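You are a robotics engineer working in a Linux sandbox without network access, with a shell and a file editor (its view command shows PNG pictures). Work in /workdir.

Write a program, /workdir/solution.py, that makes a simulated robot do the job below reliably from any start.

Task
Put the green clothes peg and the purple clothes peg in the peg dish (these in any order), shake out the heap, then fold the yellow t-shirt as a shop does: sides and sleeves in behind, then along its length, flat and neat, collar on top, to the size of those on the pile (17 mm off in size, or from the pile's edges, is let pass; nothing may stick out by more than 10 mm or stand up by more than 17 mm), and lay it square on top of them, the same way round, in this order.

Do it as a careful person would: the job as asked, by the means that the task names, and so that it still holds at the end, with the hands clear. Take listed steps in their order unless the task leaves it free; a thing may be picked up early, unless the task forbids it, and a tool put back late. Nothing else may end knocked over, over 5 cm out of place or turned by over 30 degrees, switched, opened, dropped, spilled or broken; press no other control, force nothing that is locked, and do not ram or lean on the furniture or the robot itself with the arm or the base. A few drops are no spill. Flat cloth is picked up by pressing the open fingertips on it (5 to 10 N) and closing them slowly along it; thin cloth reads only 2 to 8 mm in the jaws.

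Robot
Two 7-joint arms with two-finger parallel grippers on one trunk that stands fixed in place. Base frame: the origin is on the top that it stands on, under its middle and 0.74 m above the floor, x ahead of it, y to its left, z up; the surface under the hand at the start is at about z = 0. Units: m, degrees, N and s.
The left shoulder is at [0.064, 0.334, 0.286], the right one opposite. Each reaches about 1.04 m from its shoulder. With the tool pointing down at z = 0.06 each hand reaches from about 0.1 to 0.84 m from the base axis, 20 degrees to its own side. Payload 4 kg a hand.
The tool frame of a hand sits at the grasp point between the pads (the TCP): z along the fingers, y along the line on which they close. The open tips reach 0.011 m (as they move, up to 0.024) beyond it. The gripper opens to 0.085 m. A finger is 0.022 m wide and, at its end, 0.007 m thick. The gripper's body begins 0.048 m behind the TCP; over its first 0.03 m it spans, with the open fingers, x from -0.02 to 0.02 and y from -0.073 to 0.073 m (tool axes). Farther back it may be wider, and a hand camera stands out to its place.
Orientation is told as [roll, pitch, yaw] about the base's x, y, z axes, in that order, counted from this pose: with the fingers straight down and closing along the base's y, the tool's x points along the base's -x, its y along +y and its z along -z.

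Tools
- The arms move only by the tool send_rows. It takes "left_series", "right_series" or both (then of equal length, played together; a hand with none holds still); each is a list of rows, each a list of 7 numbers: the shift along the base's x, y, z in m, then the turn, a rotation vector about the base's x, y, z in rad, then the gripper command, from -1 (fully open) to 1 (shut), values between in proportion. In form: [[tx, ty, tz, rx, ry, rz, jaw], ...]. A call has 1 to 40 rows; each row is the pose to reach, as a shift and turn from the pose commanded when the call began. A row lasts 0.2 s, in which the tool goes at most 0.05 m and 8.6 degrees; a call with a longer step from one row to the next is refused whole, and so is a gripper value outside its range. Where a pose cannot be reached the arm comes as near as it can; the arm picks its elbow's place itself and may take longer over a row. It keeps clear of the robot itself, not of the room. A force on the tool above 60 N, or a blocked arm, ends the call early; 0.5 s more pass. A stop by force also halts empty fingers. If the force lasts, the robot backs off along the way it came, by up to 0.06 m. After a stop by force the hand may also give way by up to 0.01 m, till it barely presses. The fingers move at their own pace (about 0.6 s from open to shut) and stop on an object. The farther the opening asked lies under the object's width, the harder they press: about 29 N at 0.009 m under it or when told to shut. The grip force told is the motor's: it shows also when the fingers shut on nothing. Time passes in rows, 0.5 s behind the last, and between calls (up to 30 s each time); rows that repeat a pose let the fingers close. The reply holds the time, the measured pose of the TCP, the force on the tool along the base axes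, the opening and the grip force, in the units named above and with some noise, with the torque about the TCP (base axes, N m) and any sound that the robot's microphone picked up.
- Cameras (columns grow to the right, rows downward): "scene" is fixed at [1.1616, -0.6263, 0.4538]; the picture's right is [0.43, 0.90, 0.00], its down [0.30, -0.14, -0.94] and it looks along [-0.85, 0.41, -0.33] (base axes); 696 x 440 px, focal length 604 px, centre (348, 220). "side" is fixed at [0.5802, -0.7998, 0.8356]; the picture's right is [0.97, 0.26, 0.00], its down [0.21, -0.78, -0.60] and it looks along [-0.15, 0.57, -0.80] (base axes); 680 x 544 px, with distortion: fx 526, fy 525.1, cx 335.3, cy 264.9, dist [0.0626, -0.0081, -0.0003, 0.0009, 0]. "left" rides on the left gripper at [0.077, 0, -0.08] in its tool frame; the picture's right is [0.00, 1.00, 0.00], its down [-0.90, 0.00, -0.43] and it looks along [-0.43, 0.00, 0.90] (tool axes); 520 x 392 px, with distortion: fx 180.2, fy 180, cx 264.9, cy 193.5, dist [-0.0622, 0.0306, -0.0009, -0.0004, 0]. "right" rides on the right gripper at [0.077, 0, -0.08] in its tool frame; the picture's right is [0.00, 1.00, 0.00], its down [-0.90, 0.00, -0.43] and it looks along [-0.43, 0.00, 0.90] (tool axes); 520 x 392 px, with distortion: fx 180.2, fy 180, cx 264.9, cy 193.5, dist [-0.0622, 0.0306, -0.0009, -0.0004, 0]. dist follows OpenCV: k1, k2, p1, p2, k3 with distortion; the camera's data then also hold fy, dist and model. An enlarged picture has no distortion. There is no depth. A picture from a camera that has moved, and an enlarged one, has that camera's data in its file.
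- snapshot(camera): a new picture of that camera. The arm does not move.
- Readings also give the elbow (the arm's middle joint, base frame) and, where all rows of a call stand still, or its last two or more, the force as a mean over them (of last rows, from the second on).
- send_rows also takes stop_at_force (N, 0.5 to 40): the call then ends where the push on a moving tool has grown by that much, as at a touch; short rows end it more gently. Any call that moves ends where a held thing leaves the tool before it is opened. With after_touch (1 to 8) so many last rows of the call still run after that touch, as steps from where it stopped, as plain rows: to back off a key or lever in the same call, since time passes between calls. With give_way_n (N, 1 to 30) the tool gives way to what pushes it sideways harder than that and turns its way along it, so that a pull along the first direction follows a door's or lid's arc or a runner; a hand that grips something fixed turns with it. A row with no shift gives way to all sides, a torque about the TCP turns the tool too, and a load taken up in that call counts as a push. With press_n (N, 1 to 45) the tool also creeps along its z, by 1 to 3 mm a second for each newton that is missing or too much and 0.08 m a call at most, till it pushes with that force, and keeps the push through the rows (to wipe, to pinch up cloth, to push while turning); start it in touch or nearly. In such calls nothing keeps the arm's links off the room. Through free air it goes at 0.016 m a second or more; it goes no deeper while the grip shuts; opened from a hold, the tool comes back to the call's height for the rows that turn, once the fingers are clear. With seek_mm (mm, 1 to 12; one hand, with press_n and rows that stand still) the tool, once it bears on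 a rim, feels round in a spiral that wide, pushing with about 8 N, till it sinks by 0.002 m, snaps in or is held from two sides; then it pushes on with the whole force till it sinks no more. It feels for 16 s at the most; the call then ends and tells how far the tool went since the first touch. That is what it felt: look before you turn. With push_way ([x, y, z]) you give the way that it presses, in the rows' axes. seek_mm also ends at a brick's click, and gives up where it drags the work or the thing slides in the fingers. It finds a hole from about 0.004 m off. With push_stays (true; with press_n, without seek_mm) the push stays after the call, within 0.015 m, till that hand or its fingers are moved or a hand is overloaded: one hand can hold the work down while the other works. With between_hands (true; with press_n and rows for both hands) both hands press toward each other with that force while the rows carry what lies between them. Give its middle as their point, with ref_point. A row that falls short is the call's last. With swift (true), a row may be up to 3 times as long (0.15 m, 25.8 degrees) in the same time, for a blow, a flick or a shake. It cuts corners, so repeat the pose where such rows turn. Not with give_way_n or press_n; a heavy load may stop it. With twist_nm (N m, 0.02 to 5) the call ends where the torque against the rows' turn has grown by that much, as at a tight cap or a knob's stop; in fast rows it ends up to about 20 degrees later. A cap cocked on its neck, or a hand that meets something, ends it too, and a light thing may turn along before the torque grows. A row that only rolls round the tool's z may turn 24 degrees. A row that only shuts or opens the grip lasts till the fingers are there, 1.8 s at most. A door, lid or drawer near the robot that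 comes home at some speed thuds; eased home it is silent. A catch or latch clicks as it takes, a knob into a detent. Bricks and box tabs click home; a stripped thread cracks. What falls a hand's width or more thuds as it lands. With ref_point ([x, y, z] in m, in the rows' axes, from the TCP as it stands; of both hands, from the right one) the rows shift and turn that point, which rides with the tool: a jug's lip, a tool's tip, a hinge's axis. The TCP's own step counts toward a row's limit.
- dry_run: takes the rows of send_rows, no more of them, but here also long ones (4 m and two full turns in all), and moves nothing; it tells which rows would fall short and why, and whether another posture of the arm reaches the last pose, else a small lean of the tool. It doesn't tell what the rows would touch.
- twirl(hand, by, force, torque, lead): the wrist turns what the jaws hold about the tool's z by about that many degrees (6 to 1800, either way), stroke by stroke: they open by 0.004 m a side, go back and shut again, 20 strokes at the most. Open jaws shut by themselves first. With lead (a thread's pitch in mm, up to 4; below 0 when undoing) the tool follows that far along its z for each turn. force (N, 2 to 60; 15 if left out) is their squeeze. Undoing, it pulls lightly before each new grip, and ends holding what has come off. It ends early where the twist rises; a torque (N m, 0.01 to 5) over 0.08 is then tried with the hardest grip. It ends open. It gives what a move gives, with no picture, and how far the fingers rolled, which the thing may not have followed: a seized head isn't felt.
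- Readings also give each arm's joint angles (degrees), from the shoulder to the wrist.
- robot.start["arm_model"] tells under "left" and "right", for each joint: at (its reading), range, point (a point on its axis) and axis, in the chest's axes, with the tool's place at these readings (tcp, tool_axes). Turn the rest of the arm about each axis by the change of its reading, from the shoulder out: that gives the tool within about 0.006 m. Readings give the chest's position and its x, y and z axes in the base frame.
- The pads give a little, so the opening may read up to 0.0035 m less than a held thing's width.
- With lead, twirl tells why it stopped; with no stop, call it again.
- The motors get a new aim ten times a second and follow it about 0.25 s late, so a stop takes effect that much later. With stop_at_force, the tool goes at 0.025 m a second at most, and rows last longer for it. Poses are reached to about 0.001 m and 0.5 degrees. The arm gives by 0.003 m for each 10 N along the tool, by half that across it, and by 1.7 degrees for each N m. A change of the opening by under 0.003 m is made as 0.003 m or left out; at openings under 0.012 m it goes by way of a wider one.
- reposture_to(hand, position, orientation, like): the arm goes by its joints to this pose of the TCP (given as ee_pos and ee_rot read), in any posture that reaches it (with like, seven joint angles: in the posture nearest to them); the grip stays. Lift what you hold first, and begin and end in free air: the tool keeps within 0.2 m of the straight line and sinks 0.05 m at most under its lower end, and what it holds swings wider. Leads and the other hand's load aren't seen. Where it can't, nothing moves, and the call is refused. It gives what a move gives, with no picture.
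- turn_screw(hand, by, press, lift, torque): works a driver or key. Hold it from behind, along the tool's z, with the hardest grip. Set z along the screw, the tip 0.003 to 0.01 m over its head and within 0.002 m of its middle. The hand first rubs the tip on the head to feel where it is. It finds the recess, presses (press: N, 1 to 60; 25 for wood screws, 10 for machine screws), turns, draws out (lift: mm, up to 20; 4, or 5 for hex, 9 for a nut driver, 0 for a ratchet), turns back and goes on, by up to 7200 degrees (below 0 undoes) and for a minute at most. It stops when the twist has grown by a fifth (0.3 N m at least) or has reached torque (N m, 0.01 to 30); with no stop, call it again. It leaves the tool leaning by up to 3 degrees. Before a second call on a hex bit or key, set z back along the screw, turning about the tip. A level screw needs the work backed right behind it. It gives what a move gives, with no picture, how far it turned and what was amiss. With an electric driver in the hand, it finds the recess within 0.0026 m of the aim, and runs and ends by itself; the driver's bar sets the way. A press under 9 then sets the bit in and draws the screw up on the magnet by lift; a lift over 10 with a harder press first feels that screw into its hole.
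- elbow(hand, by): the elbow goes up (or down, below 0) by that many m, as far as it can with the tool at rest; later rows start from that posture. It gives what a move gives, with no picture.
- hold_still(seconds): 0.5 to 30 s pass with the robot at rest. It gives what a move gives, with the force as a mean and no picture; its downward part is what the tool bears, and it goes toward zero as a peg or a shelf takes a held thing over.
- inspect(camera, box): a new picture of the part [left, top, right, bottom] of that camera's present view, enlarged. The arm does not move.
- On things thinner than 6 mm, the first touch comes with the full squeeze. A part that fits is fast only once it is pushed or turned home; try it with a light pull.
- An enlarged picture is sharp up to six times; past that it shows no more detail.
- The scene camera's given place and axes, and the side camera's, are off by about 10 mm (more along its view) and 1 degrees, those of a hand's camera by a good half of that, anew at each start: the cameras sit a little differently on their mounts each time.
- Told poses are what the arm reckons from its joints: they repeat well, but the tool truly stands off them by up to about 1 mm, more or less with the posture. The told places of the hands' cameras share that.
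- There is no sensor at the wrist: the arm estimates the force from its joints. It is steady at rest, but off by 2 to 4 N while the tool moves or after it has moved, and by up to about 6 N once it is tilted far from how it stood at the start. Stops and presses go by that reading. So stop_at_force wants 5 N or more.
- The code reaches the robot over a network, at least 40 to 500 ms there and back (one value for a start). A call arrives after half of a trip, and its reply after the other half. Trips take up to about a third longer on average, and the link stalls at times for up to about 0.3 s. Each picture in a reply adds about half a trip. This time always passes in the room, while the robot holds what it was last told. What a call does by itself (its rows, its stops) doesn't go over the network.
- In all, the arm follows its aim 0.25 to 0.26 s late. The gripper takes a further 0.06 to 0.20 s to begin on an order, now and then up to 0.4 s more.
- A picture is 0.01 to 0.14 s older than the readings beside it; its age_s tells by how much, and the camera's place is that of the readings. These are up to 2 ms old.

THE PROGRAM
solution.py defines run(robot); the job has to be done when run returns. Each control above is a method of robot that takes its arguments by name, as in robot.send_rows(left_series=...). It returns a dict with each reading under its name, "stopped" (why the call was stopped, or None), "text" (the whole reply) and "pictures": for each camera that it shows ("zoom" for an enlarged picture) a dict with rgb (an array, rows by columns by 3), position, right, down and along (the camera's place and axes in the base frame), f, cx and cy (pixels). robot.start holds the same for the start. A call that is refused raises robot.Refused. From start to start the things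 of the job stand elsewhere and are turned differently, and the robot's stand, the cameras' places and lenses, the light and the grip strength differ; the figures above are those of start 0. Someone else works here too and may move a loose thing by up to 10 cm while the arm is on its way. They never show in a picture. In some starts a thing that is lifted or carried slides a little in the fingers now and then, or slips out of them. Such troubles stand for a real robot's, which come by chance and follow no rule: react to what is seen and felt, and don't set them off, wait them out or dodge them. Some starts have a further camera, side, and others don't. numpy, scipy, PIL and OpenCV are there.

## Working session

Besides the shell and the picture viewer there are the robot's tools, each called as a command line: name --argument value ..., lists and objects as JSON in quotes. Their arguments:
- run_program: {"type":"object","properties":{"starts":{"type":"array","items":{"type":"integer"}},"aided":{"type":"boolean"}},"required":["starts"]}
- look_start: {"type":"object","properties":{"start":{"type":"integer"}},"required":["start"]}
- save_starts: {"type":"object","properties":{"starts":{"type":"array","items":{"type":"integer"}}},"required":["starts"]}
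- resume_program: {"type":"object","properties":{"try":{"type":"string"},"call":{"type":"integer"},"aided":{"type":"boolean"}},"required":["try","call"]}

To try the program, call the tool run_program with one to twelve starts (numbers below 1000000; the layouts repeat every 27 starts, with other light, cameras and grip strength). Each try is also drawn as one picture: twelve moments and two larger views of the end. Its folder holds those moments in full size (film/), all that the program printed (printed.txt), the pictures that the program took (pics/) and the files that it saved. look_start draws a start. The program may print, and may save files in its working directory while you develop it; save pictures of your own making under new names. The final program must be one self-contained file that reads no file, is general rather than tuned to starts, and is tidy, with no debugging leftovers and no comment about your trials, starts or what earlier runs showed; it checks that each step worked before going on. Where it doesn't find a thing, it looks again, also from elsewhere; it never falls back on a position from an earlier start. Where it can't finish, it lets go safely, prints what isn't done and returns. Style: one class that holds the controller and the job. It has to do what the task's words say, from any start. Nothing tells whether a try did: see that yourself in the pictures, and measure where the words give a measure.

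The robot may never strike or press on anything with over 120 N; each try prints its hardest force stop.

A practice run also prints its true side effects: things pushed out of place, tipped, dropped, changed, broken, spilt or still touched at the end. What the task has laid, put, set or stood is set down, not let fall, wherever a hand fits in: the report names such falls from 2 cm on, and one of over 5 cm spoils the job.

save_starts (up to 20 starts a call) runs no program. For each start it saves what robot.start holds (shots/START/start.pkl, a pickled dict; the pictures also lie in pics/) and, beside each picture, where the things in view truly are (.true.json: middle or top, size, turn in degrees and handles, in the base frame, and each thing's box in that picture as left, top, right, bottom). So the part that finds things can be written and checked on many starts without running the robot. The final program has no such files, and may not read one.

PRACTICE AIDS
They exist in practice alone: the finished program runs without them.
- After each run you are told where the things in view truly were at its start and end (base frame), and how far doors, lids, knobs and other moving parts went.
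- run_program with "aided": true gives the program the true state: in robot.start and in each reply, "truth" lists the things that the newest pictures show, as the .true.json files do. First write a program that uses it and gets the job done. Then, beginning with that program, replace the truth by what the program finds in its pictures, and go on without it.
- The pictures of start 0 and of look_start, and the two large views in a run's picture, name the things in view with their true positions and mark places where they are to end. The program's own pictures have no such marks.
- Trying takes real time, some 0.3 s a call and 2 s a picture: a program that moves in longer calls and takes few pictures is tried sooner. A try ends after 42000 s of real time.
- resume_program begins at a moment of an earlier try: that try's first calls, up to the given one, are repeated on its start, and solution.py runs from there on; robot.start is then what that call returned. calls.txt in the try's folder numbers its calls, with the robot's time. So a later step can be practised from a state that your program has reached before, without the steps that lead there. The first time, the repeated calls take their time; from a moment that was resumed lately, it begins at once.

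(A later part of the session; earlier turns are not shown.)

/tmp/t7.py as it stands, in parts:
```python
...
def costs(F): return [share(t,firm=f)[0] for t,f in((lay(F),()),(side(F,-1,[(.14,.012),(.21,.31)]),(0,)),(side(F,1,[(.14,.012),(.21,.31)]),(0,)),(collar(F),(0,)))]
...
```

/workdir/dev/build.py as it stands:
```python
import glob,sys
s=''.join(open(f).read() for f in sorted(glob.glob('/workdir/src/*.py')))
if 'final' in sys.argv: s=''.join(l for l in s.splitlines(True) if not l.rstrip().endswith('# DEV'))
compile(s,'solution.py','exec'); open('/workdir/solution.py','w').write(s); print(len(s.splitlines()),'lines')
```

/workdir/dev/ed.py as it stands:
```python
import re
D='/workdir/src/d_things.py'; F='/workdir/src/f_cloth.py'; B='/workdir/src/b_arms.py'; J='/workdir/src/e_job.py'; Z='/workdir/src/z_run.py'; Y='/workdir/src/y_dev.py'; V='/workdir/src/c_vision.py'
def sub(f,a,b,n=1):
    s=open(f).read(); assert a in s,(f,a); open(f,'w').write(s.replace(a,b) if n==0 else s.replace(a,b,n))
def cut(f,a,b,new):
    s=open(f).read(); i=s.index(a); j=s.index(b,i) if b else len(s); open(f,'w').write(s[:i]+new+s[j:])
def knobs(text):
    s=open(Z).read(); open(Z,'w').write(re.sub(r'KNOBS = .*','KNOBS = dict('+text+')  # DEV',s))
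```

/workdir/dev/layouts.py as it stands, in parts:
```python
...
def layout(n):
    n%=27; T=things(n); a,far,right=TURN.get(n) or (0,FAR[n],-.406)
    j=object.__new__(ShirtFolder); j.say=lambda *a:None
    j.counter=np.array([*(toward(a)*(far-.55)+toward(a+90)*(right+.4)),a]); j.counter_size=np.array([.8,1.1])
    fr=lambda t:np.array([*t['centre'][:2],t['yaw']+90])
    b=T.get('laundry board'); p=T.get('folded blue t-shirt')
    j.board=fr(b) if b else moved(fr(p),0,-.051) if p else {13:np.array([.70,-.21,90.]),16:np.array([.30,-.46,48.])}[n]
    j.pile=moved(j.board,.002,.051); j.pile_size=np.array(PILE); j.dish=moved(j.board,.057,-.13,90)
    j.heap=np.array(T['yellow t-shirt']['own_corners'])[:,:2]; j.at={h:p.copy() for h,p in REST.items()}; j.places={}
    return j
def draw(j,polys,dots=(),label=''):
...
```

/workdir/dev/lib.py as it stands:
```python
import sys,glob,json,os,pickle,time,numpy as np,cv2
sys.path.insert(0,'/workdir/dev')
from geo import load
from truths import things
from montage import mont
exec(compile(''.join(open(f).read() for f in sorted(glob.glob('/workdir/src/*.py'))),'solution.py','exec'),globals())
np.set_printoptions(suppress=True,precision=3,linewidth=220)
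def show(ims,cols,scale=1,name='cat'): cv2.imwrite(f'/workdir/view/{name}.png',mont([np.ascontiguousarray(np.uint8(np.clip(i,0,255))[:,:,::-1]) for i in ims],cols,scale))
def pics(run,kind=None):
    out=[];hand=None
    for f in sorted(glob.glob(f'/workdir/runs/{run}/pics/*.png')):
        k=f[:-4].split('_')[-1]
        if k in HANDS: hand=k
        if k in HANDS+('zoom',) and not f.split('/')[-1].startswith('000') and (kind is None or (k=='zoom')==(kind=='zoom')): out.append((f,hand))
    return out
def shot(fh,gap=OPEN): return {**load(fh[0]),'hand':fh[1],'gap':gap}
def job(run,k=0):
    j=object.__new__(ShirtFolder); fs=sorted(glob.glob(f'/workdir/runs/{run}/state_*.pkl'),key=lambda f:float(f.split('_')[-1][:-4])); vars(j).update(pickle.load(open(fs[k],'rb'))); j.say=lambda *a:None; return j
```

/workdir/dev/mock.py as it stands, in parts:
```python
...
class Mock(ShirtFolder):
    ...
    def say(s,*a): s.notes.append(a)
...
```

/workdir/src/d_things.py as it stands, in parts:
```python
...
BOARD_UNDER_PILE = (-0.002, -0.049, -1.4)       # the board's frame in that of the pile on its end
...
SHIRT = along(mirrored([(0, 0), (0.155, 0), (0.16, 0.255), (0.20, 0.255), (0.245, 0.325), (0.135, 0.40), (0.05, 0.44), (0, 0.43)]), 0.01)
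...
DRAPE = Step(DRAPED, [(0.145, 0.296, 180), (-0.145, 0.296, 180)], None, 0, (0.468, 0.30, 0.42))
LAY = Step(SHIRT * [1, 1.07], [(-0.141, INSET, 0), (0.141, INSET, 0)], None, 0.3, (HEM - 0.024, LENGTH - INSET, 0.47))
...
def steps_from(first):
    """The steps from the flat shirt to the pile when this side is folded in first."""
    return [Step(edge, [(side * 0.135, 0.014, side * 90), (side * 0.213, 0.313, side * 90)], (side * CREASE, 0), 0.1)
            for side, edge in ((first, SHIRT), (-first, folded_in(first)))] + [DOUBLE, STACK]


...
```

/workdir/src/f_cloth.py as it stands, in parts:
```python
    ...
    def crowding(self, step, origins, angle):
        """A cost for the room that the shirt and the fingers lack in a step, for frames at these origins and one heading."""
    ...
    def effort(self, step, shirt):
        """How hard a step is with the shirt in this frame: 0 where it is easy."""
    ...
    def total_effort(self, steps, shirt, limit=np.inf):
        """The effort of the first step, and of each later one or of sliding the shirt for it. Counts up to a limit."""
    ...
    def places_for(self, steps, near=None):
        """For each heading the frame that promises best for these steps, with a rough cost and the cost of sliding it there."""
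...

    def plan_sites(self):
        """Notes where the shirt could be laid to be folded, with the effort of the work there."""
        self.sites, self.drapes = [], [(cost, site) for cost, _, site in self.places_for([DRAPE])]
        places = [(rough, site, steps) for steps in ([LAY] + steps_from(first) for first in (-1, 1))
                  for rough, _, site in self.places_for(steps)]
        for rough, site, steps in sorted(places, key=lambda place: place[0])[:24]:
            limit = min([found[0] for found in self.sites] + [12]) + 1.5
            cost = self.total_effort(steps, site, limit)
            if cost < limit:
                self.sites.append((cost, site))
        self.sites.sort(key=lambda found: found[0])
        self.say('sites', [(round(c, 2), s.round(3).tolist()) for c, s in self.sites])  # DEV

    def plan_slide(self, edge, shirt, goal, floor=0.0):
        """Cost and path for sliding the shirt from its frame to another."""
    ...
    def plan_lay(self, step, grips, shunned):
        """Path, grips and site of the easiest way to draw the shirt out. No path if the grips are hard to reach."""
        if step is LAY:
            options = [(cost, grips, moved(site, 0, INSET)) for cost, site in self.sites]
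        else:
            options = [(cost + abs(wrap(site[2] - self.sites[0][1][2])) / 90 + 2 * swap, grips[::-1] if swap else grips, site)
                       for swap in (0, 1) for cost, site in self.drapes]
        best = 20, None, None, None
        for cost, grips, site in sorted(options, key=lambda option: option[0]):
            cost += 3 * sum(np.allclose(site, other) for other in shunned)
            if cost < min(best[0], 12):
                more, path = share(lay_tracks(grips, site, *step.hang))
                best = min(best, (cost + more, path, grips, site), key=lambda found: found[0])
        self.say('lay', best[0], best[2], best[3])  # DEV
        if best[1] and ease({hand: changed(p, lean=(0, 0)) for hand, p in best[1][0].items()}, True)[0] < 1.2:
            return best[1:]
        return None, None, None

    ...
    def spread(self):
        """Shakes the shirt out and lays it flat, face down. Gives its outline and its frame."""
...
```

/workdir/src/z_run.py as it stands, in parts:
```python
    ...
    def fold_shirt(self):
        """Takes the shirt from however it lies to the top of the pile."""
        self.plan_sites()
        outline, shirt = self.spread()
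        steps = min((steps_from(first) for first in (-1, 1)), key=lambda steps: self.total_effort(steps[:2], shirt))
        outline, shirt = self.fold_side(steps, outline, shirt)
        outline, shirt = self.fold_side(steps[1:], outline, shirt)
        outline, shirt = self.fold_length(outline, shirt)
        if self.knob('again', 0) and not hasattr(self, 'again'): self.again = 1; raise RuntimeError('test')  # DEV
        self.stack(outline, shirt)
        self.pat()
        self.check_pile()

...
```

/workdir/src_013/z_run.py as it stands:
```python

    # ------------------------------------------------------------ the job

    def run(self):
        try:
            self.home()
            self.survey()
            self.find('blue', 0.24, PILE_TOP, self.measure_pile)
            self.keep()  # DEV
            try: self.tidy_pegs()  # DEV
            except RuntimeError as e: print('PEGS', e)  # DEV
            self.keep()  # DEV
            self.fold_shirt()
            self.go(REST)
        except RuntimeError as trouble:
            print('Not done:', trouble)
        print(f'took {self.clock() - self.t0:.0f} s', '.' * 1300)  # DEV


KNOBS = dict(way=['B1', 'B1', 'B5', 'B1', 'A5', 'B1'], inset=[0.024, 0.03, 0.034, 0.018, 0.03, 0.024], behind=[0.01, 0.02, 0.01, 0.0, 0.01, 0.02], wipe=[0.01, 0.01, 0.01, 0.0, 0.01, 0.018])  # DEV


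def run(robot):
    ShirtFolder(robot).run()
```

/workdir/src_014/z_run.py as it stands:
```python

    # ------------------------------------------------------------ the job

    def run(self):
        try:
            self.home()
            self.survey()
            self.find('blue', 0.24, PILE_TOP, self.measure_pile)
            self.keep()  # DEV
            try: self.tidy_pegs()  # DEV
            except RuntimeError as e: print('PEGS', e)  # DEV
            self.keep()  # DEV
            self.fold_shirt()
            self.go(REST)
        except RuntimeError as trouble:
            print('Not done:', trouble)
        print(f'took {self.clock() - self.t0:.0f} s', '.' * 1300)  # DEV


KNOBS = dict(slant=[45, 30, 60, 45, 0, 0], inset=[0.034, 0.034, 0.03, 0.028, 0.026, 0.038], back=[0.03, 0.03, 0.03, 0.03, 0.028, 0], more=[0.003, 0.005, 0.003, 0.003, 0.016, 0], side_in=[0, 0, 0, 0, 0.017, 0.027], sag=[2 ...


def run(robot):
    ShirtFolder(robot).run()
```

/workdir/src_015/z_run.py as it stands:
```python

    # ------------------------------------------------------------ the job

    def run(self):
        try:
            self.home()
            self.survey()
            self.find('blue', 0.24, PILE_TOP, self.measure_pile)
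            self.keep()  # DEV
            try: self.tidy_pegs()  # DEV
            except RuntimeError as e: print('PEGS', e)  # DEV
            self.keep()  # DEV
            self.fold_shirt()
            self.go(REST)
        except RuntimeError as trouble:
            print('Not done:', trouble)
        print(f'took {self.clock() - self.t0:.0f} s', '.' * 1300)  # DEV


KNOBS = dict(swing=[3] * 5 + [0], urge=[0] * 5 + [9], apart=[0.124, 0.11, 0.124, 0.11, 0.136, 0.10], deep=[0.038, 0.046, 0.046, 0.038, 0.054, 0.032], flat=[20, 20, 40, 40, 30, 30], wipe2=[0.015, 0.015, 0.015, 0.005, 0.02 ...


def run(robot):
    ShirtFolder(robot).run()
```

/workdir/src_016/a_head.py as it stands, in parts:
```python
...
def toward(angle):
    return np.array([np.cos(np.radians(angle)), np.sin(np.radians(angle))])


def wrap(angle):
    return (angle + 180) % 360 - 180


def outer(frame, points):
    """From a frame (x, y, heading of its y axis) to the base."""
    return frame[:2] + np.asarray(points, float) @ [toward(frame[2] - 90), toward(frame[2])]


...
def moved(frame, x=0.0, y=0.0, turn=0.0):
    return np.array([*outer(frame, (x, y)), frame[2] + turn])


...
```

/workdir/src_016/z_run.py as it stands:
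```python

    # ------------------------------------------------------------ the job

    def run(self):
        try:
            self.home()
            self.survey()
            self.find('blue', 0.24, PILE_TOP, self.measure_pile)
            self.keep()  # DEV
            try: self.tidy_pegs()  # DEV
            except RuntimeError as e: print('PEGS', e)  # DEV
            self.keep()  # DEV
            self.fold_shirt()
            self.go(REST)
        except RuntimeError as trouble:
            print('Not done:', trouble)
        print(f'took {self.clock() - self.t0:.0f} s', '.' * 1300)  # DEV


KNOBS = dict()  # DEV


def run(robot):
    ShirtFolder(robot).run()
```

View /workdir/view/cat.png

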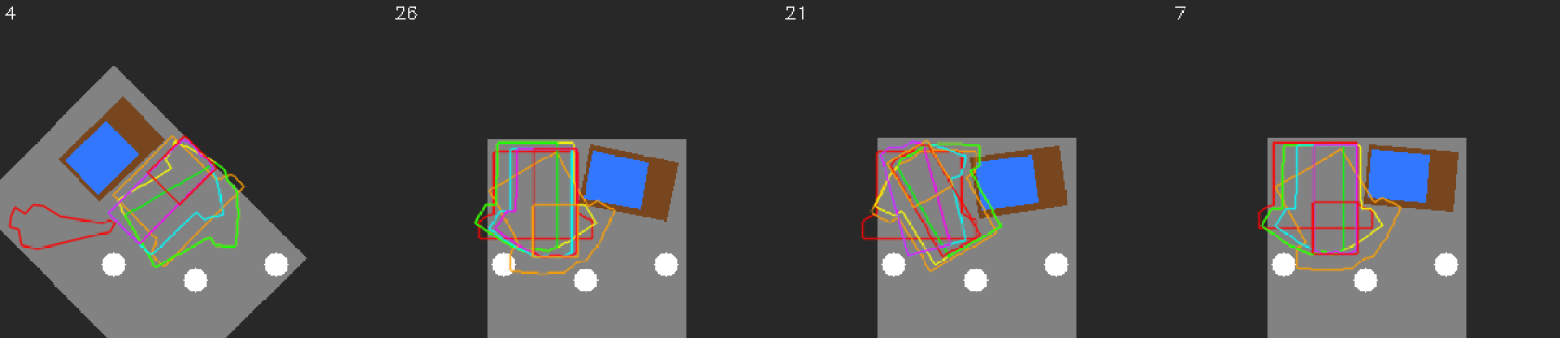

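```bash
cd /workdir; grep -h -E 'sites|counter' runs/016_start223/log.txt runs/016_start48/log.txt runs/013_start34/log.txt| cut -c1-420; cat > /tmp/s.py <<'E'
import sys; sys.path.insert(0,'/workdir/dev')
from layouts import *
ims=[]
for run in sys.argv[1:]:
    j=job(run,0); j.board=moved(j.pile,*BOARD_UNDER_PILE); j.plan_sites()
    seen=[]
    for c,s in j.sites:
        if any(np.allclose(s,o) for o in seen): continue
        seen.append(s)
        st=[[round(j.effort(x,s),1) for x in steps_from(f)] for f in(-1,1)]
        print(run,round(c,1),s,'LAY',round(j.effort(LAY,s),2),'crowd',j.crowding(LAY,s[None,:2],s[2]).round(2),st)
        if len(seen)<=4: ims.append(draw(j,[(outer(s,SHIRT),(255,255,0))],[],run[9:]+' %.1f'%c))
    while len(ims)%4: ims.append(ims[-1]*0)
show(ims,4,1.4)
E
OMP_NUM_THREADS=1 python3 /tmp/s.py 016_start223 016_start48 016_start190
```

```text
[158s t=56.5] counter [ 0.2174 -0.0095 90.5907] [0.7492 0.8304] {'yellow': array([0.3109, 0.2521]), 'blue': array([ 0.4205, -0.147 ]), 'green': array([ 0.288 , -0.3231]), 'purple': array([ 0.357 , -0.3144])} {'left': array([184.3594, 185.6484, 174.9375], dtype=float32), 'right': array([170.6875, 168.6328, 158.2227], dtype=float32)}
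[496s t=122.4] sites [(3.89, [0.099, 0.071, 30.0]), (4.0, [0.099, 0.071, 30.0]), (4.5, [0.176, 0.152, 15.0]), (4.73, [0.562, 0.152, 165.0]), (4.74, [0.176, 0.152, 15.0]), (4.76, [0.582, 0.225, -180.0]), (4.81, [0.136, 0.048, 45.0]), (4.93, [0.363, 0.005, 90.0]), (4.98, [0.363, 0.005, 90.0]), (5.02, [0.562, 0.152, 165.0]), (5.05, [0.136, 0.048, 45.0]), (5.32, [0.57, 0.2, -180.0])]
[170s t=57.5] counter [ 0.206 -0.01  90.   ] [0.76  0.828] {'yellow': array([0.301 , 0.2327]), 'blue': array([ 0.394 , -0.1343]), 'green': array([ 0.321 , -0.3195]), 'purple': array([ 0.3701, -0.312 ])} {'left': array([156.4219, 149.0601, 129.375 ], dtype=float32), 'right': array([168.4199, 161.3945, 139.7969], dtype=float32)}
[482s t=124.7] sites [(4.82, [0.087, 0.084, 30.0]), (4.86, [0.176, 0.177, 15.0]), (5.03, [0.087, 0.084, 30.0]), (5.17, [0.582, 0.238, -180.0]), (5.3, [0.086, 0.036, 45.0]), (5.37, [0.562, 0.177, 165.0]), (5.45, [0.086, 0.036, 45.0]), (5.57, [0.582, 0.238, -180.0]), (5.98, [0.562, 0.177, 165.0]), (6.2, [0.363, 0.018, 90.0]), (6.2, [0.363, 0.018, 90.0]), (6.28, [0.151, 0.052, 15.0]), (6.31, [0.435, 0.026, 105.0]), (6.3
[218s t=62.1] counter [ 0.2119 -0.0117 89.493 ] [0.7475 0.8273] {'yellow': array([0.3109, 0.2548]), 'blue': array([ 0.4201, -0.1473]), 'green': array([ 0.2874, -0.3198]), 'purple': array([ 0.3567, -0.314 ])} {'left': array([151.1035, 146.8555, 129.7812], dtype=float32), 'right': array([140.0859, 130.7832, 116.4883], dtype=float32)}
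[578s t=136.3] sites [(3.81, [0.146, 0.112, 15.0]), (4.19, [0.052, 0.038, 30.0]), (4.66, [0.428, 0.212, -150.0]), (4.69, [0.442, 0.358, -120.0]), (5.47, [0.084, 0.014, 45.0]), (5.48, [0.38, -0.033, 90.0]), (5.64, [0.378, -0.024, 105.0]), (6.06, [0.593, 0.19, -180.0]), (6.18, [0.528, 0.078, 150.0]), (6.77, [0.554, 0.112, 165.0]), (7.26, [0.426, 0.044, 135.0])]
016_start223 4.3 [  0.562   0.165 165.   ] LAY 1.7 crowd [1.07] [[np.float64(0.5), np.float64(12.0), np.float64(0.2), np.float64(7.6)], [np.float64(11.9), np.float64(0.1), np.float64(0.2), np.float64(7.6)]]
016_start223 4.9 [   0.451    0.241 -150.   ] LAY 1.35 crowd [1.15] [[np.float64(2.9), np.float64(12.7), np.float64(0.6), np.float64(0.6)], [np.float64(13.6), np.float64(2.9), np.float64(0.6), np.float64(0.6)]]
016_start223 5.2 [ 0.149  0.021 30.   ] LAY 2.32 crowd [2.23] [[np.float64(2.6), np.float64(6.8), np.float64(0.8), np.float64(0.8)], [np.float64(6.8), np.float64(0.1), np.float64(0.8), np.float64(0.8)]]
016_start223 5.4 [ 0.148  0.061 45.   ] LAY 1.93 crowd [1.54] [[np.float64(11.2), np.float64(0.1), np.float64(0.9), np.float64(1.9)], [np.float64(0.5), np.float64(11.1), np.float64(0.9), np.float64(1.9)]]
016_start223 5.6 [ 0.363  0.018 90.   ] LAY 1.26 crowd [1.03] [[np.float64(6.9), np.float64(1.2), np.float64(0.8), np.float64(7.6)], [np.float64(1.1), np.float64(6.9), np.float64(0.8), np.float64(7.6)]]
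016_start223 5.6 [ 0.363  0.005 90.   ] LAY 1.17 crowd [0.97] [[np.float64(6.5), np.float64(2.7), np.float64(0.8), np.float64(7.0)], [np.float64(2.6), np.float64(6.5), np.float64(0.8), np.float64(7.0)]]
016_start223 5.8 [ 0.124  0.046 30.   ] LAY 1.26 crowd [1.13] [[np.float64(3.2), np.float64(2.2), np.float64(0.9), np.float64(1.2)], [np.float64(2.2), np.float64(1.9), np.float64(0.9), np.float64(1.2)]]
016_start223 5.8 [   0.582    0.238 -180.   ] LAY 3.84 crowd [1.84] [[np.float64(0.4), np.float64(12.0), np.float64(0.2), np.float64(0.5)], [np.float64(11.9), np.float64(0.0), np.float64(0.2), np.float64(0.5)]]
016_start48 4.5 [  0.562   0.19  165.   ] LAY 1.78 crowd [1.62] [[np.float64(0.9), np.float64(17.6), np.float64(0.2), np.float64(6.7)], [np.float64(17.5), np.float64(0.1), np.float64(0.2), np.float64(6.7)]]
016_start190 2.6 [   0.488    0.241 -150.   ] LAY 0.63 crowd [0.22] [[np.float64(0.5), np.float64(7.2), np.float64(0.3), np.float64(0.4)], [np.float64(7.2), np.float64(0.1), np.float64(0.3), np.float64(0.4)]]
016_start190 2.7 [   0.476    0.229 -150.   ] LAY 0.26 crowd [0.07] [[np.float64(0.4), np.float64(8.6), np.float64(0.4), np.float64(0.4)], [np.float64(8.9), np.float64(0.4), np.float64(0.4), np.float64(0.4)]]
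016_start190 2.7 [   0.645    0.2   -180.   ] LAY 1.13 crowd [0.1] [[np.float64(0.1), np.float64(6.9), np.float64(0.1), np.float64(0.3)], [np.float64(6.9), np.float64(0.0), np.float64(0.1), np.float64(0.3)]]
016_start190 3.1 [ 0.238  0.152 15.   ] LAY 0.76 crowd [0.53] [[np.float64(8.7), np.float64(-0.0), np.float64(0.4), np.float64(0.7)], [np.float64(0.3), np.float64(8.8), np.float64(0.4), np.float64(0.7)]]
016_start190 3.1 [ 0.186  0.023 45.   ] LAY 0.53 crowd [0.34] [[np.float64(4.3), np.float64(0.1), np.float64(0.1), np.float64(1.4)], [np.float64(0.1), np.float64(4.2), np.float64(0.1), np.float64(1.4)]]
016_start190 3.3 [ 0.162  0.021 30.   ] LAY 0.97 crowd [0.89] [[np.float64(1.3), np.float64(5.4), np.float64(0.1), np.float64(0.9)], [np.float64(5.4), np.float64(0.1), np.float64(0.1), np.float64(0.9)]]
016_start190 3.4 [  0.574   0.177 165.   ] LAY 0.83 crowd [0.72] [[np.float64(0.6), np.float64(15.9), np.float64(0.1), np.float64(7.0)], [np.float64(15.7), np.float64(0.0), np.float64(0.1), np.float64(7.0)]]
```

View /workdir/view/cat.png

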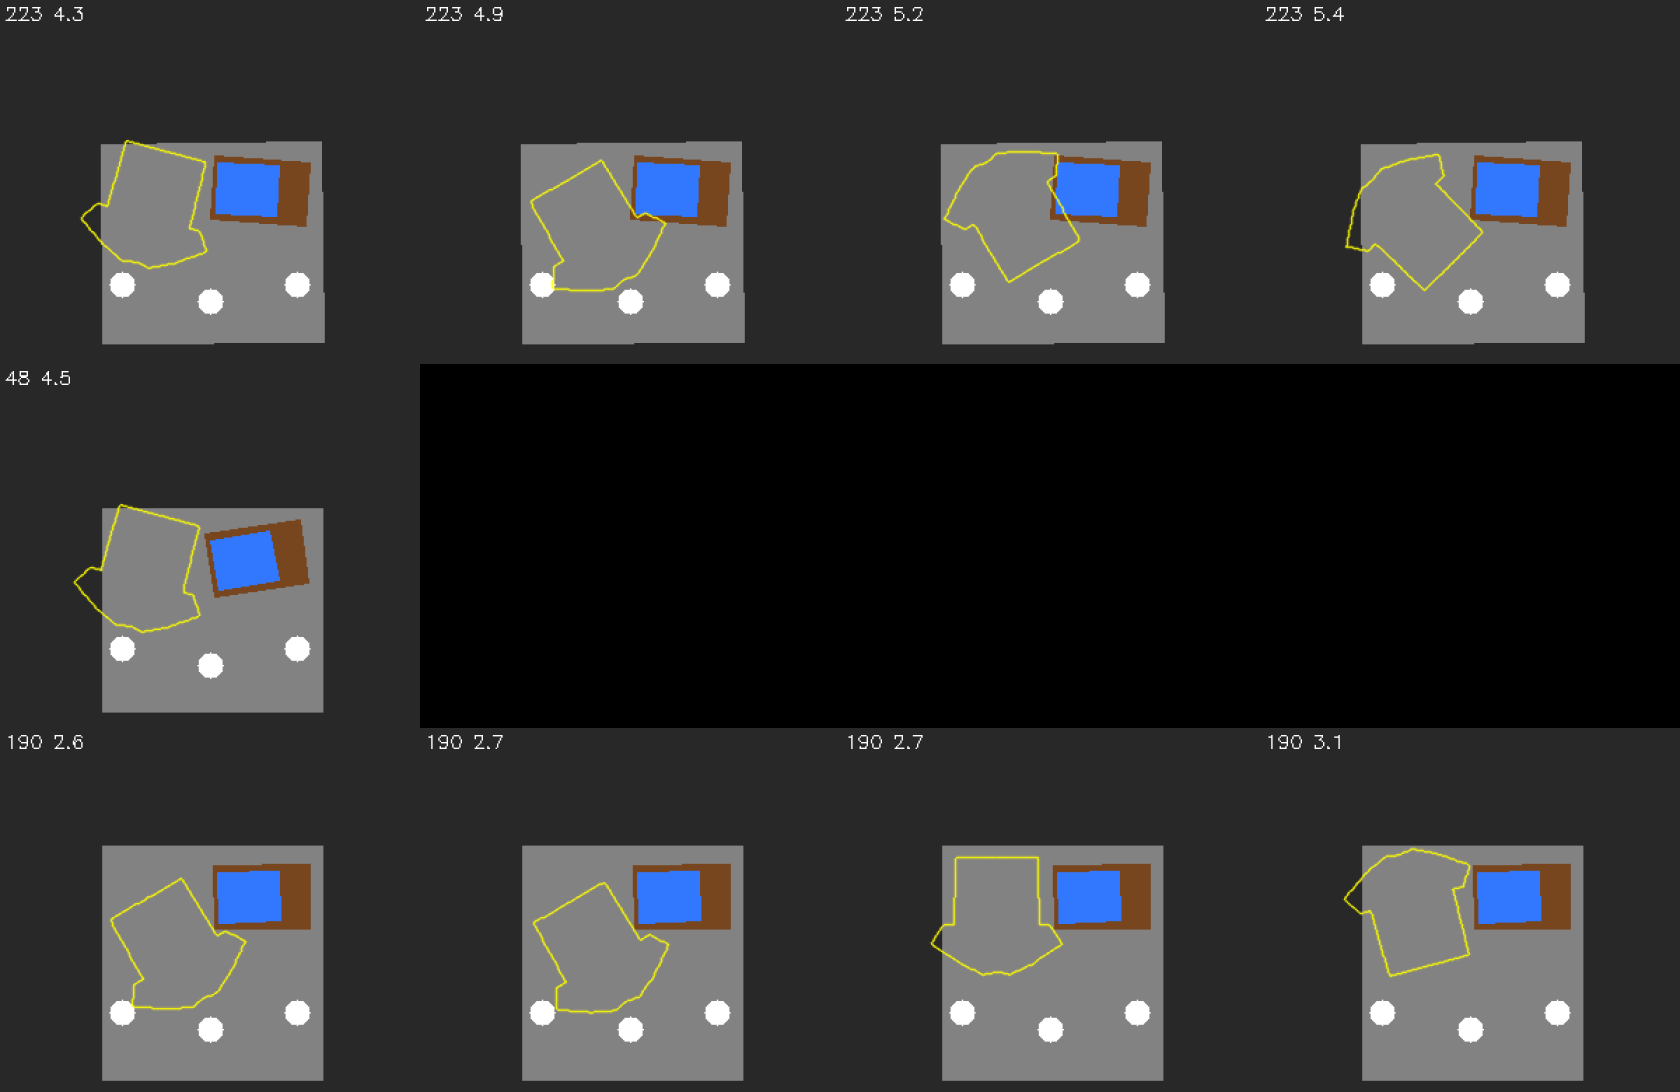

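```bash
cd /workdir/dev; python3 - <<'E'
from ed import *
sub(F,"""            options = [(cost + abs(wrap(site[2] - self.sites[0][1][2])) / 90 + 2 * swap, grips[::-1] if swap else grips, site)
                       for swap in (0, 1) for cost, site in self.drapes]""",
"""            options = [(cost + 2 * swap, grips[::-1] if swap else grips, site) for swap in (0, 1) for cost, site in self.drapes]""")
cut(F,"    def plan_sites(self):","        self.say('sites'",'''    def plan_sites(self):
        """Notes where the shirt could be laid to be folded, and where it could first be drawn out, with their costs."""
        self.sites = []
        places = [(rough, site, steps) for steps in ([LAY] + steps_from(first) for first in (-1, 1))
                  for rough, _, site in self.places_for(steps)]
        for rough, site, steps in sorted(places, key=lambda place: place[0])[:24]:
            limit = min([found[0] for found in self.sites] + [12]) + 2.5
            if not any(np.allclose(site, found[1]) for found in self.sites):
                cost = self.total_effort(steps, site, limit)
                self.sites += [(cost, site)] * bool(cost < limit)
        self.sites.sort(key=lambda found: found[0])
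        self.drapes = [(rough + min(cost - self.sites[0][0] + (wrap(site[2] - drape[2]) / 80) ** 2 for cost, site in self.sites), drape)
                       for rough, _, drape in self.places_for([DRAPE])]
''')
sub('/workdir/dev/layouts.py',"j.counter=np.array([*(toward(a)*(far-.55)+toward(a+90)*(right+.4)),a]); j.counter_size=np.array([.8,1.1])","far+=.015; j.counter=np.array([*(toward(a)*(far-.55)+toward(a+90)*(right+.4)),a]); j.counter_size=np.array([.82,1.1])")
E
cd ..; python3 dev/build.py; (export OMP_NUM_THREADS=1; nohup python3 dev/mock.py > /tmp/mock17.txt 2>&1 &) ; sleep 570; cut -c1-600 /tmp/mock17.txt
```

```text
1519 lines
0 -45 ok 75s T138 S[(0.03, -135), (0.04, -120), (0.28, -165)] | lay 0.8 A-135 | lay 0.4 A-135 | e-0.1 | fold 0.0 | e-0.1 | fold 0.0 | e0.0 | fold 0.5 | e0.3 | Z 1.8
1 0 ok 91s T157 S[(2.63, -150), (2.68, -180), (2.76, -150)] | lay 1.1 A-180 | lay 4.1 A165 | e0.6 | fold 0.1 | e15.5 | SLIDE 1.4 146mm 30deg | e0.2 | fold 0.2 | e0.1 | fold 0.7 | release!4/8 l0 r12 o8 | e0.4 | Z 1.8
3 0 ok 74s T154 S[(2.07, -150), (2.55, 45), (2.71, -180)] | lay 1.4 A-90 | lay 2.5 A-150 | e-0.0 | fold 0.1 | e6.3 | SLIDE 0.9 49mm 15deg | e0.1 | fold 0.2 | e0.1 | fold 0.6 | e0.4 | Z 1.9 | go!17/26 l0 r0 o35
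2 -45 ok 127s T156 S[(2.37, -135), (2.48, 45), (2.6, 150)] | lay 1.3 A-135 | lay 3.0 A-135 | e0.0 | fold 0.1 | e3.9 | SLIDE 1.9 89mm 0deg | e0.1 | fold 0.2 | e0.3 | fold 0.9 | release!6/7 l22 r0 o1 | release!0/5 l22 r0 o1 | e1.2 | SLIDE 1.0 none | Z 2.7
4 45 ok 96s T161 S[(1.38, -60), (3.05, -120), (3.42, -105)] | lay 5.2 A-15 | fetch 0.4 | lay 2.4 A-15 | lay 2.0 A-60 | e0.2 | fold 0.4 | e0.8 | fold 1.1 | e0.1 | fold 0.7 | e0.0 | Z 1.5
5 45 ok 87s T146 S[(0.24, -135), (0.3, -120), (0.39, -45)] | lay 1.6 A-30 | lay 1.2 A-120 | e-0.1 | fold 0.0 | e0.1 | fold 0.2 | e-0.0 | fold 0.5 | e0.4 | Z 1.9
6 0 ok 66s T156 S[(2.77, 15), (2.88, 165), (2.9, -180)] | lay 0.8 A0 | lay 4.4 A15 | e0.2 | fold 0.0 | e8.7 | SLIDE 1.0 75mm 0deg | e-0.1 | fold 0.0 | e0.2 | fold 0.7 | e0.6 | Z 2.1
7 0 ok 120s T174 S[(4.59, 165), (4.99, 30), (5.11, -150)] | lay 1.3 A0 | lay 6.6 A15 | e3.0 | SLIDE 5.3 none | fold 0.2 | e12.3 | SLIDE 2.2 85mm 0deg | e-0.1 | fold 0.0 | e3.7 | SLIDE 1.7 55mm 15deg | e0.3 | fold 0.8 | e0.8 | Z 2.3
8 45 ok 142s T166 S[(1.66, 135), (1.67, 150), (1.68, -45)] | lay 4.7 A-60 | fetch 0.2 | lay 1.3 A-45 | lay 2.4 A-45 | e0.2 | fold 0.4 | e0.3 | fold 0.5 | e-0.1 | fold 0.5 | e1.3 | SLIDE 1.1 none | Z 2.8
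9 0 ok 90s T157 S[(2.69, -180), (3.72, 45), (3.72, 15)] | lay 1.3 A-165 | lay 5.1 A165 | e1.0 | fold 0.2 | e20.9 | SLIDE 2.5 134mm 30deg | e1.2 | SLIDE 1.5 none | fold 0.6 | e0.2 | fold 0.8 | e0.3 | Z 1.8
10 0 ok 83s T153 S[(1.56, -150), (2.08, 45), (2.64, -105)] | lay 1.3 A-90 | lay 2.0 A-150 | e-0.1 | fold 0.0 | e1.6 | SLIDE 0.6 70mm 0deg | e-0.0 | fold 0.1 | e-0.0 | fold 0.5 | e0.3 | Z 1.8
```

```bash
cd /workdir/dev; python3 - <<'E'
from ed import *
sub(Z,"""        outline, shirt = self.spread()
""","""        if hasattr(self, 'again'): self.tidy_shirt = None  # DEV
        try: outline, shirt = self.spread()  # DEV
        finally:  # DEV
            if hasattr(self, 'again'): raise KeyError('end of test')  # DEV
        if 0:  # DEV
            pass  # DEV
        #FINAL outline, shirt = self.spread()
""")
E
cat build.py
```

```text
import glob,sys
s=''.join(open(f).read() for f in sorted(glob.glob('/workdir/src/*.py')))
if 'final' in sys.argv: s=''.join(l for l in s.splitlines(True) if not l.rstrip().endswith('# DEV'))
compile(s,'solution.py','exec'); open('/workdir/solution.py','w').write(s); print(len(s.splitlines()),'lines')
```

```bash
cd /workdir/dev; python3 - <<'E'
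from ed import *
cut(Z,"        if hasattr(self, 'again'): self.tidy_shirt","        steps = min(","""        if getattr(self, 'again', 0) > 1: raise KeyError('end of test')  # DEV
        if hasattr(self, 'again'): self.again += 1  # DEV
        outline, shirt = self.spread()
        if hasattr(self, 'again'): raise KeyError('end of test')  # DEV
""")
knobs("again=[0,0,0,0,0,1]")
E
cd ..; python3 dev/build.py; sed -n 1,30p src/z_run.py; rm -rf src_017; cp -r src src_017; cut -c1-600 /tmp/mock17.txt | tail -n +12
```

```text
1522 lines

    # ------------------------------------------------------------ the job

    def fold_shirt(self):
        """Takes the shirt from however it lies to the top of the pile."""
        self.plan_sites()
        if getattr(self, 'again', 0) > 1: raise KeyError('end of test')  # DEV
        if hasattr(self, 'again'): self.again += 1  # DEV
        outline, shirt = self.spread()
        if hasattr(self, 'again'): raise KeyError('end of test')  # DEV
        steps = min((steps_from(first) for first in (-1, 1)), key=lambda steps: self.total_effort(steps[:2], shirt))
        outline, shirt = self.fold_side(steps, outline, shirt)
        outline, shirt = self.fold_side(steps[1:], outline, shirt)
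        outline, shirt = self.fold_length(outline, shirt)
        if self.knob('again', 0) and not hasattr(self, 'again'): self.again = 1; raise RuntimeError('test')  # DEV
        self.stack(outline, shirt)
        self.pat()
        self.check_pile()

    def tidy_shirt(self):
        """Folds the shirt onto the pile, from the beginning again if it gets out of shape."""
        self.find('blue', 0.24, PILE_TOP, self.measure_pile)
        for tries_left in 2, 1, 0:
            try:
                return self.fold_shirt()
            except (RuntimeError, ValueError, IndexError) as trouble:
                self.say('TROUBLE', __import__('traceback').format_exc())  # DEV
                if not tries_left:
                    raise
                print(f'Beginning the shirt again: {trouble}.')
11 0 ok 85s T153 S[(1.72, -150), (2.56, -180), (2.78, 165)] | lay 1.2 A-90 | lay 2.2 A-150 | e-0.1 | fold 0.0 | e2.8 | SLIDE 0.5 91mm 15deg | e-0.0 | fold 0.1 | e-0.0 | fold 0.6 | e0.1 | Z 1.6
12 0 ok 84s T154 S[(1.51, -150), (2.68, 45), (2.79, -180)] | lay 1.3 A-90 | lay 2.0 A-150 | e-0.1 | fold 0.0 | e1.6 | SLIDE 0.5 70mm 0deg | e-0.0 | fold 0.1 | e-0.0 | fold 0.5 | e0.3 | Z 1.8
13 0 ok 74s T150 S[(0.36, -120), (0.46, -135), (0.61, -150)] | lay 1.2 A-105 | lay 0.8 A-120 | e-0.0 | fold 0.0 | e-0.0 | fold 0.1 | e-0.0 | fold 0.5 | e0.6 | Z 2.0 | go!20/26 l38 r0 o0 | turn_over!1/4 l20 r0 o0
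14 45 ok 83s T145 S[(0.77, -60), (1.55, 135), (2.47, 150)] | lay 2.2 A-15 | pinch!4/6 l0 r23 o0 | draw_out!0/23 l0 r23 o0 | lay 1.4 A-60 | e0.1 | fold 0.3 | e0.4 | fold 0.7 | e0.0 | fold 0.6 | e0.2 | Z 1.7
```

run_program --starts '[55,29,35,47,53,147]' --aided true

```text
start 55: the program ran to its end; ended at 544 s after 257 calls; force stops 0; side effects: none; picture: runs/017_start55/film.png
truly, at the start (base frame, m): green clothes peg middle [0.4, -0.325, 0.021], turned 0.0 degrees; peg dish top [0.552, -0.325, 0.016], turned -180.0 degrees; purple clothes peg middle [0.45, -0.325, 0.021], turned 0.0 degrees; yellow t-shirt middle [0.504, 0.26, 0.032], its own corners (two of the hem, then the upper outer ends) [[0.48, 0.184, 0.001], [0.499, 0.255, 0.001], [0.614, 0.271, 0.001], [0.413, 0.236, 0.001]], the middle of its top edge [0.556, 0.33, 0.005], 21% lying open; folded blue t-shirt middle [0.497, -0.144, 0.043], turned 1.0 degrees; peg dish middle [0.552, -0.325, 0.027], turned 0.0 degrees; laundry board middle [0.495, -0.195, 0.006], turned 0.0 degrees; folded red t-shirt middle [0.495, -0.136, 0.022], turned -1.0 degrees
truly, at the end (base frame, m): green clothes peg middle [0.553, -0.344, 0.025], turned -84.0 degrees; peg dish top [0.552, -0.324, 0.016], turned 180.0 degrees; purple clothes peg middle [0.552, -0.31, 0.025], turned -90.0 degrees; yellow t-shirt middle [0.495, -0.163, 0.065], its own corners (two of the hem, then the upper outer ends) [[0.454, -0.062, 0.058], [0.539, -0.061, 0.06], [0.447, -0.13, 0.067], [0.548, -0.132, 0.063]], the middle of its top edge [0.488, -0.048, 0.055], 28% lying open; folded blue t-shirt middle [0.497, -0.144, 0.043], turned 1.0 degrees; peg dish middle [0.552, -0.324, 0.027], turned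 0.0 degrees; laundry board middle [0.495, -0.195, 0.006], turned 0.0 degrees; folded red t-shirt middle [0.495, -0.136, 0.022], turned -1.0 degrees
The shirt lies on the pile, its edges within 9 mm of the others.
took 6264 s ....................................................................................................................................................................................................................................................................................................................................................................................................................................................................................................................................................................................................................................................................................................................................................................................................................................................................................................................................................................................................................................................................................................................................................................................................................................................................................................................................................

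start 29: the program ran to its end; ended at 446 s after 257 calls; force stops 0; side effects: none; picture: runs/017_start29/film.png
truly, at the start (base frame, m): green clothes peg middle [0.277, -0.633, 0.021], turned -41.0 degrees; peg dish top [0.391, -0.733, 0.016], turned 139.0 degrees; purple clothes peg middle [0.314, -0.666, 0.021], turned -41.0 degrees; yellow t-shirt middle [0.688, -0.235, 0.032], its own corners (two of the hem, then the upper outer ends) [[0.624, -0.282, 0.001], [0.681, -0.235, 0.001], [0.784, -0.29, 0.001], [0.6, -0.201, 0.001]], the middle of its top edge [0.771, -0.207, 0.005], 21% lying open; peg dish middle [0.391, -0.733, 0.027], turned -41.0 degrees; laundry board middle [0.434, -0.598, 0.006], turned -41.0 degrees; folded blue t-shirt middle [0.47, -0.56, 0.043], turned -41.0 degrees; folded red t-shirt middle [0.473, -0.55, 0.022], turned -42.0 degrees
truly, at the end (base frame, m): green clothes peg middle [0.4, -0.721, 0.025], turned 49.0 degrees; peg dish top [0.39, -0.734, 0.016], turned 139.0 degrees; purple clothes peg middle [0.38, -0.746, 0.025], turned 49.0 degrees; yellow t-shirt middle [0.455, -0.594, 0.067], its own corners (two of the hem, then the upper outer ends) [[0.488, -0.539, 0.057], [0.547, -0.56, 0.058], [0.474, -0.53, 0.07], [0.497, -0.59, 0.064]], the middle of its top edge [0.53, -0.489, 0.055], 29% lying open; folded blue t-shirt middle [0.47, -0.561, 0.043], turned -41.0 degrees; folded red t-shirt middle [0.473, -0.55, 0.022], turned -42.0 degrees
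The shirt lies on the pile, its edges within 17 mm of the others.
took 4594 s ....................................................................................................................................................................................................................................................................................................................................................................................................................................................................................................................................................................................................................................................................................................................................................................................................................................................................................................................................................................................................................................................................................................................................................................................................................................................................................................................................................

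start 35: the program ran to its end; ended at 548 s after 259 calls; force stops 0; side effects: none; picture: runs/017_start35/film.png
truly, at the start (base frame, m): green clothes peg middle [0.604, 0.275, 0.021], turned 37.0 degrees; peg dish top [0.727, 0.353, 0.016], turned 42.0 degrees; purple clothes peg middle [0.644, 0.305, 0.021], turned 37.0 degrees; yellow t-shirt middle [0.251, 0.692, 0.032], its own corners (two of the hem, then the upper outer ends) [[0.32, 0.653, 0.001], [0.255, 0.686, 0.001], [0.263, 0.802, 0.001], [0.256, 0.598, 0.001]], the middle of its top edge [0.193, 0.757, 0.005], 21% lying open; folded blue t-shirt middle [0.573, 0.479, 0.043], turned 37.0 degrees; folded red t-shirt middle [0.573, 0.488, 0.022], turned 36.0 degrees; laundry board middle [0.602, 0.436, 0.006], turned 37.0 degrees
truly, at the end (base frame, m): green clothes peg middle [0.733, 0.342, 0.025], turned -47.0 degrees; peg dish top [0.724, 0.355, 0.016], turned 41.0 degrees; purple clothes peg middle [0.715, 0.368, 0.025], turned 132.0 degrees; yellow t-shirt middle [0.582, 0.473, 0.067], its own corners (two of the hem, then the upper outer ends) [[0.489, 0.526, 0.055], [0.595, 0.566, 0.058], [0.531, 0.477, 0.075], [0.585, 0.517, 0.067]], the middle of its top edge [0.511, 0.57, 0.055], 28% lying open; folded blue t-shirt middle [0.574, 0.479, 0.043], turned 37.0 degrees; folded red t-shirt middle [0.573, 0.488, 0.022], turned 36.0 degrees; laundry board middle [0.602, 0.436, 0.006], turned 37.0 degrees
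The shirt lies on the pile, its edges within 6 mm of the others.
took 5162 s ....................................................................................................................................................................................................................................................................................................................................................................................................................................................................................................................................................................................................................................................................................................................................................................................................................................................................................................................................................................................................................................................................................................................................................................................................................................................................................................................................................

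start 47: the program ran to its end; ended at 1489 s after 757 calls; force stops 0; side effects: none; picture: runs/017_start47/film.png
truly, at the start (base frame, m): green clothes peg middle [0.097, -0.642, 0.018], turned -66.0 degrees; peg dish top [0.212, -0.704, 0.016], turned 144.0 degrees; purple clothes peg middle [0.154, -0.649, 0.018], turned 129.0 degrees; yellow t-shirt middle [0.545, -0.288, 0.032], its own corners (two of the hem, then the upper outer ends) [[0.49, -0.346, 0.001], [0.537, -0.29, 0.001], [0.648, -0.327, 0.001], [0.452, -0.269, 0.001]], the middle of its top edge [0.622, -0.248, 0.005], 21% lying open; peg dish middle [0.212, -0.704, 0.027], turned -36.0 degrees; laundry board middle [0.243, -0.566, 0.006], turned -36.0 degrees; folded blue t-shirt middle [0.275, -0.525, 0.043], turned -35.0 degrees; folded red t-shirt middle [0.275, -0.513, 0.022], turned -37.0 degrees
truly, at the end (base frame, m): green clothes peg middle [0.224, -0.691, 0.022], turned 35.0 degrees; peg dish top [0.213, -0.706, 0.016], turned 144.0 degrees; purple clothes peg middle [0.204, -0.715, 0.022], turned -152.0 degrees; yellow t-shirt middle [0.258, -0.546, 0.067], its own corners (two of the hem, then the upper outer ends) [[0.276, -0.449, 0.056], [0.346, -0.486, 0.058], [0.227, -0.508, 0.065], [0.262, -0.517, 0.066]], the middle of its top edge [0.316, -0.446, 0.055], 26% lying open; folded blue t-shirt middle [0.275, -0.526, 0.043], turned -35.0 degrees; folded red t-shirt middle [0.275, -0.513, 0.022], turned -37.0 degrees
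Beginning the shirt again: the shirt does not lie square on the pile.
Beginning the shirt again: the shirt does not lie flat.
The shirt lies on the pile, its edges within 14 mm of the others.
took 16750 s ....................................................................................................................................................................................................................................................................................................................................................................................................................................................................................................................................................................................................................................................................................................................................................................................................................................................................................................................................................................................................................................................................................................................................................................................................................................................................................................................................................

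start 53: the program ran to its end; ended at 620 s after 295 calls; force stops 0; side effects: none; picture: runs/017_start53/film.png
truly, at the start (base frame, m): green clothes peg middle [0.252, -0.296, 0.018], turned 133.0 degrees; peg dish top [0.422, -0.315, 0.016], turned 169.0 degrees; purple clothes peg middle [0.322, -0.296, 0.021], turned -11.0 degrees; yellow t-shirt middle [0.297, 0.238, 0.032], its own corners (two of the hem, then the upper outer ends) [[0.313, 0.16, 0.001], [0.295, 0.23, 0.001], [0.388, 0.3, 0.001], [0.229, 0.172, 0.001]], the middle of its top edge [0.308, 0.324, 0.005], 21% lying open; peg dish middle [0.422, -0.315, 0.027], turned -11.0 degrees; folded blue t-shirt middle [0.402, -0.127, 0.043], turned -10.0 degrees; laundry board middle [0.39, -0.177, 0.006], turned -11.0 degrees; folded red t-shirt middle [0.408, -0.12, 0.022], turned -12.0 degrees
truly, at the end (base frame, m): green clothes peg middle [0.423, -0.292, 0.022], turned 57.0 degrees; peg dish top [0.422, -0.313, 0.016], turned 169.0 degrees; purple clothes peg middle [0.418, -0.326, 0.025], turned -100.0 degrees; yellow t-shirt middle [0.403, -0.134, 0.065], its own corners (two of the hem, then the upper outer ends) [[0.343, -0.026, 0.057], [0.446, -0.04, 0.055], [0.357, -0.092, 0.068], [0.461, -0.125, 0.063]], the middle of its top edge [0.415, -0.022, 0.055], 28% lying open; peg dish middle [0.422, -0.313, 0.027], turned -11.0 degrees; folded blue t-shirt middle [0.402, -0.127, 0.043], turned -10.0 degrees; laundry board middle [0.39, -0.177, 0.006], turned -11.0 degrees; folded red t-shirt middle [0.408, -0.12, 0.022], turned -12.0 degrees
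The shirt lies on the pile, its edges within 6 mm of the others.
took 6300 s ....................................................................................................................................................................................................................................................................................................................................................................................................................................................................................................................................................................................................................................................................................................................................................................................................................................................................................................................................................................................................................................................................................................................................................................................................................................................................................................................................................

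start 147: the program ran to its end; ended at 909 s after 454 calls; force stops 0; side effects: none; picture: runs/017_start147/film.png
truly, at the start (base frame, m): green clothes peg middle [0.444, -0.301, 0.018], turned -152.0 degrees; peg dish top [0.604, -0.328, 0.016], turned 178.0 degrees; purple clothes peg middle [0.511, -0.316, 0.021], turned -2.0 degrees; yellow t-shirt middle [0.565, 0.242, 0.032], its own corners (two of the hem, then the upper outer ends) [[0.597, 0.17, 0.001], [0.565, 0.235, 0.001], [0.641, 0.323, 0.001], [0.512, 0.164, 0.001]], the middle of its top edge [0.558, 0.329, 0.005], 21% lying open; folded blue t-shirt middle [0.565, -0.136, 0.043], turned -1.0 degrees; folded red t-shirt middle [0.566, -0.129, 0.022], turned -3.0 degrees; laundry board middle [0.561, -0.188, 0.006], turned -2.0 degrees; peg dish middle [0.604, -0.328, 0.027], turned -2.0 degrees
truly, at the end (base frame, m): green clothes peg middle [0.603, -0.306, 0.022], turned 123.0 degrees; peg dish top [0.603, -0.327, 0.016], turned 178.0 degrees; purple clothes peg middle [0.602, -0.341, 0.025], turned -92.0 degrees; yellow t-shirt middle [0.44, 0.171, 0.007], its own corners (two of the hem, then the upper outer ends) [[0.309, -0.051, 0.002], [0.181, 0.162, 0.007], [0.477, 0.363, 0.019], [0.587, 0.078, 0.002]], the middle of its top edge [0.616, 0.255, 0.002], 80% lying open; folded blue t-shirt middle [0.565, -0.136, 0.043], turned -1.0 degrees; peg dish middle [0.603, -0.327, 0.027], turned -2.0 degrees; laundry board middle [0.561, -0.188, 0.006], turned -2.0 degrees; folded red t-shirt middle [0.566, -0.129, 0.022], turned -3.0 degrees
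Beginning the shirt again: test.
Beginning the shirt again: the shirt does not lie flat.
Not done: folding the shirt onto the pile ('end of test').
took 9749 s ....................................................................................................................................................................................................................................................................................................................................................................................................................................................................................................................................................................................................................................................................................................................................................................................................................................................................................................................................................................................................................................................................................................................................................................................................................................................................................................................................................
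```

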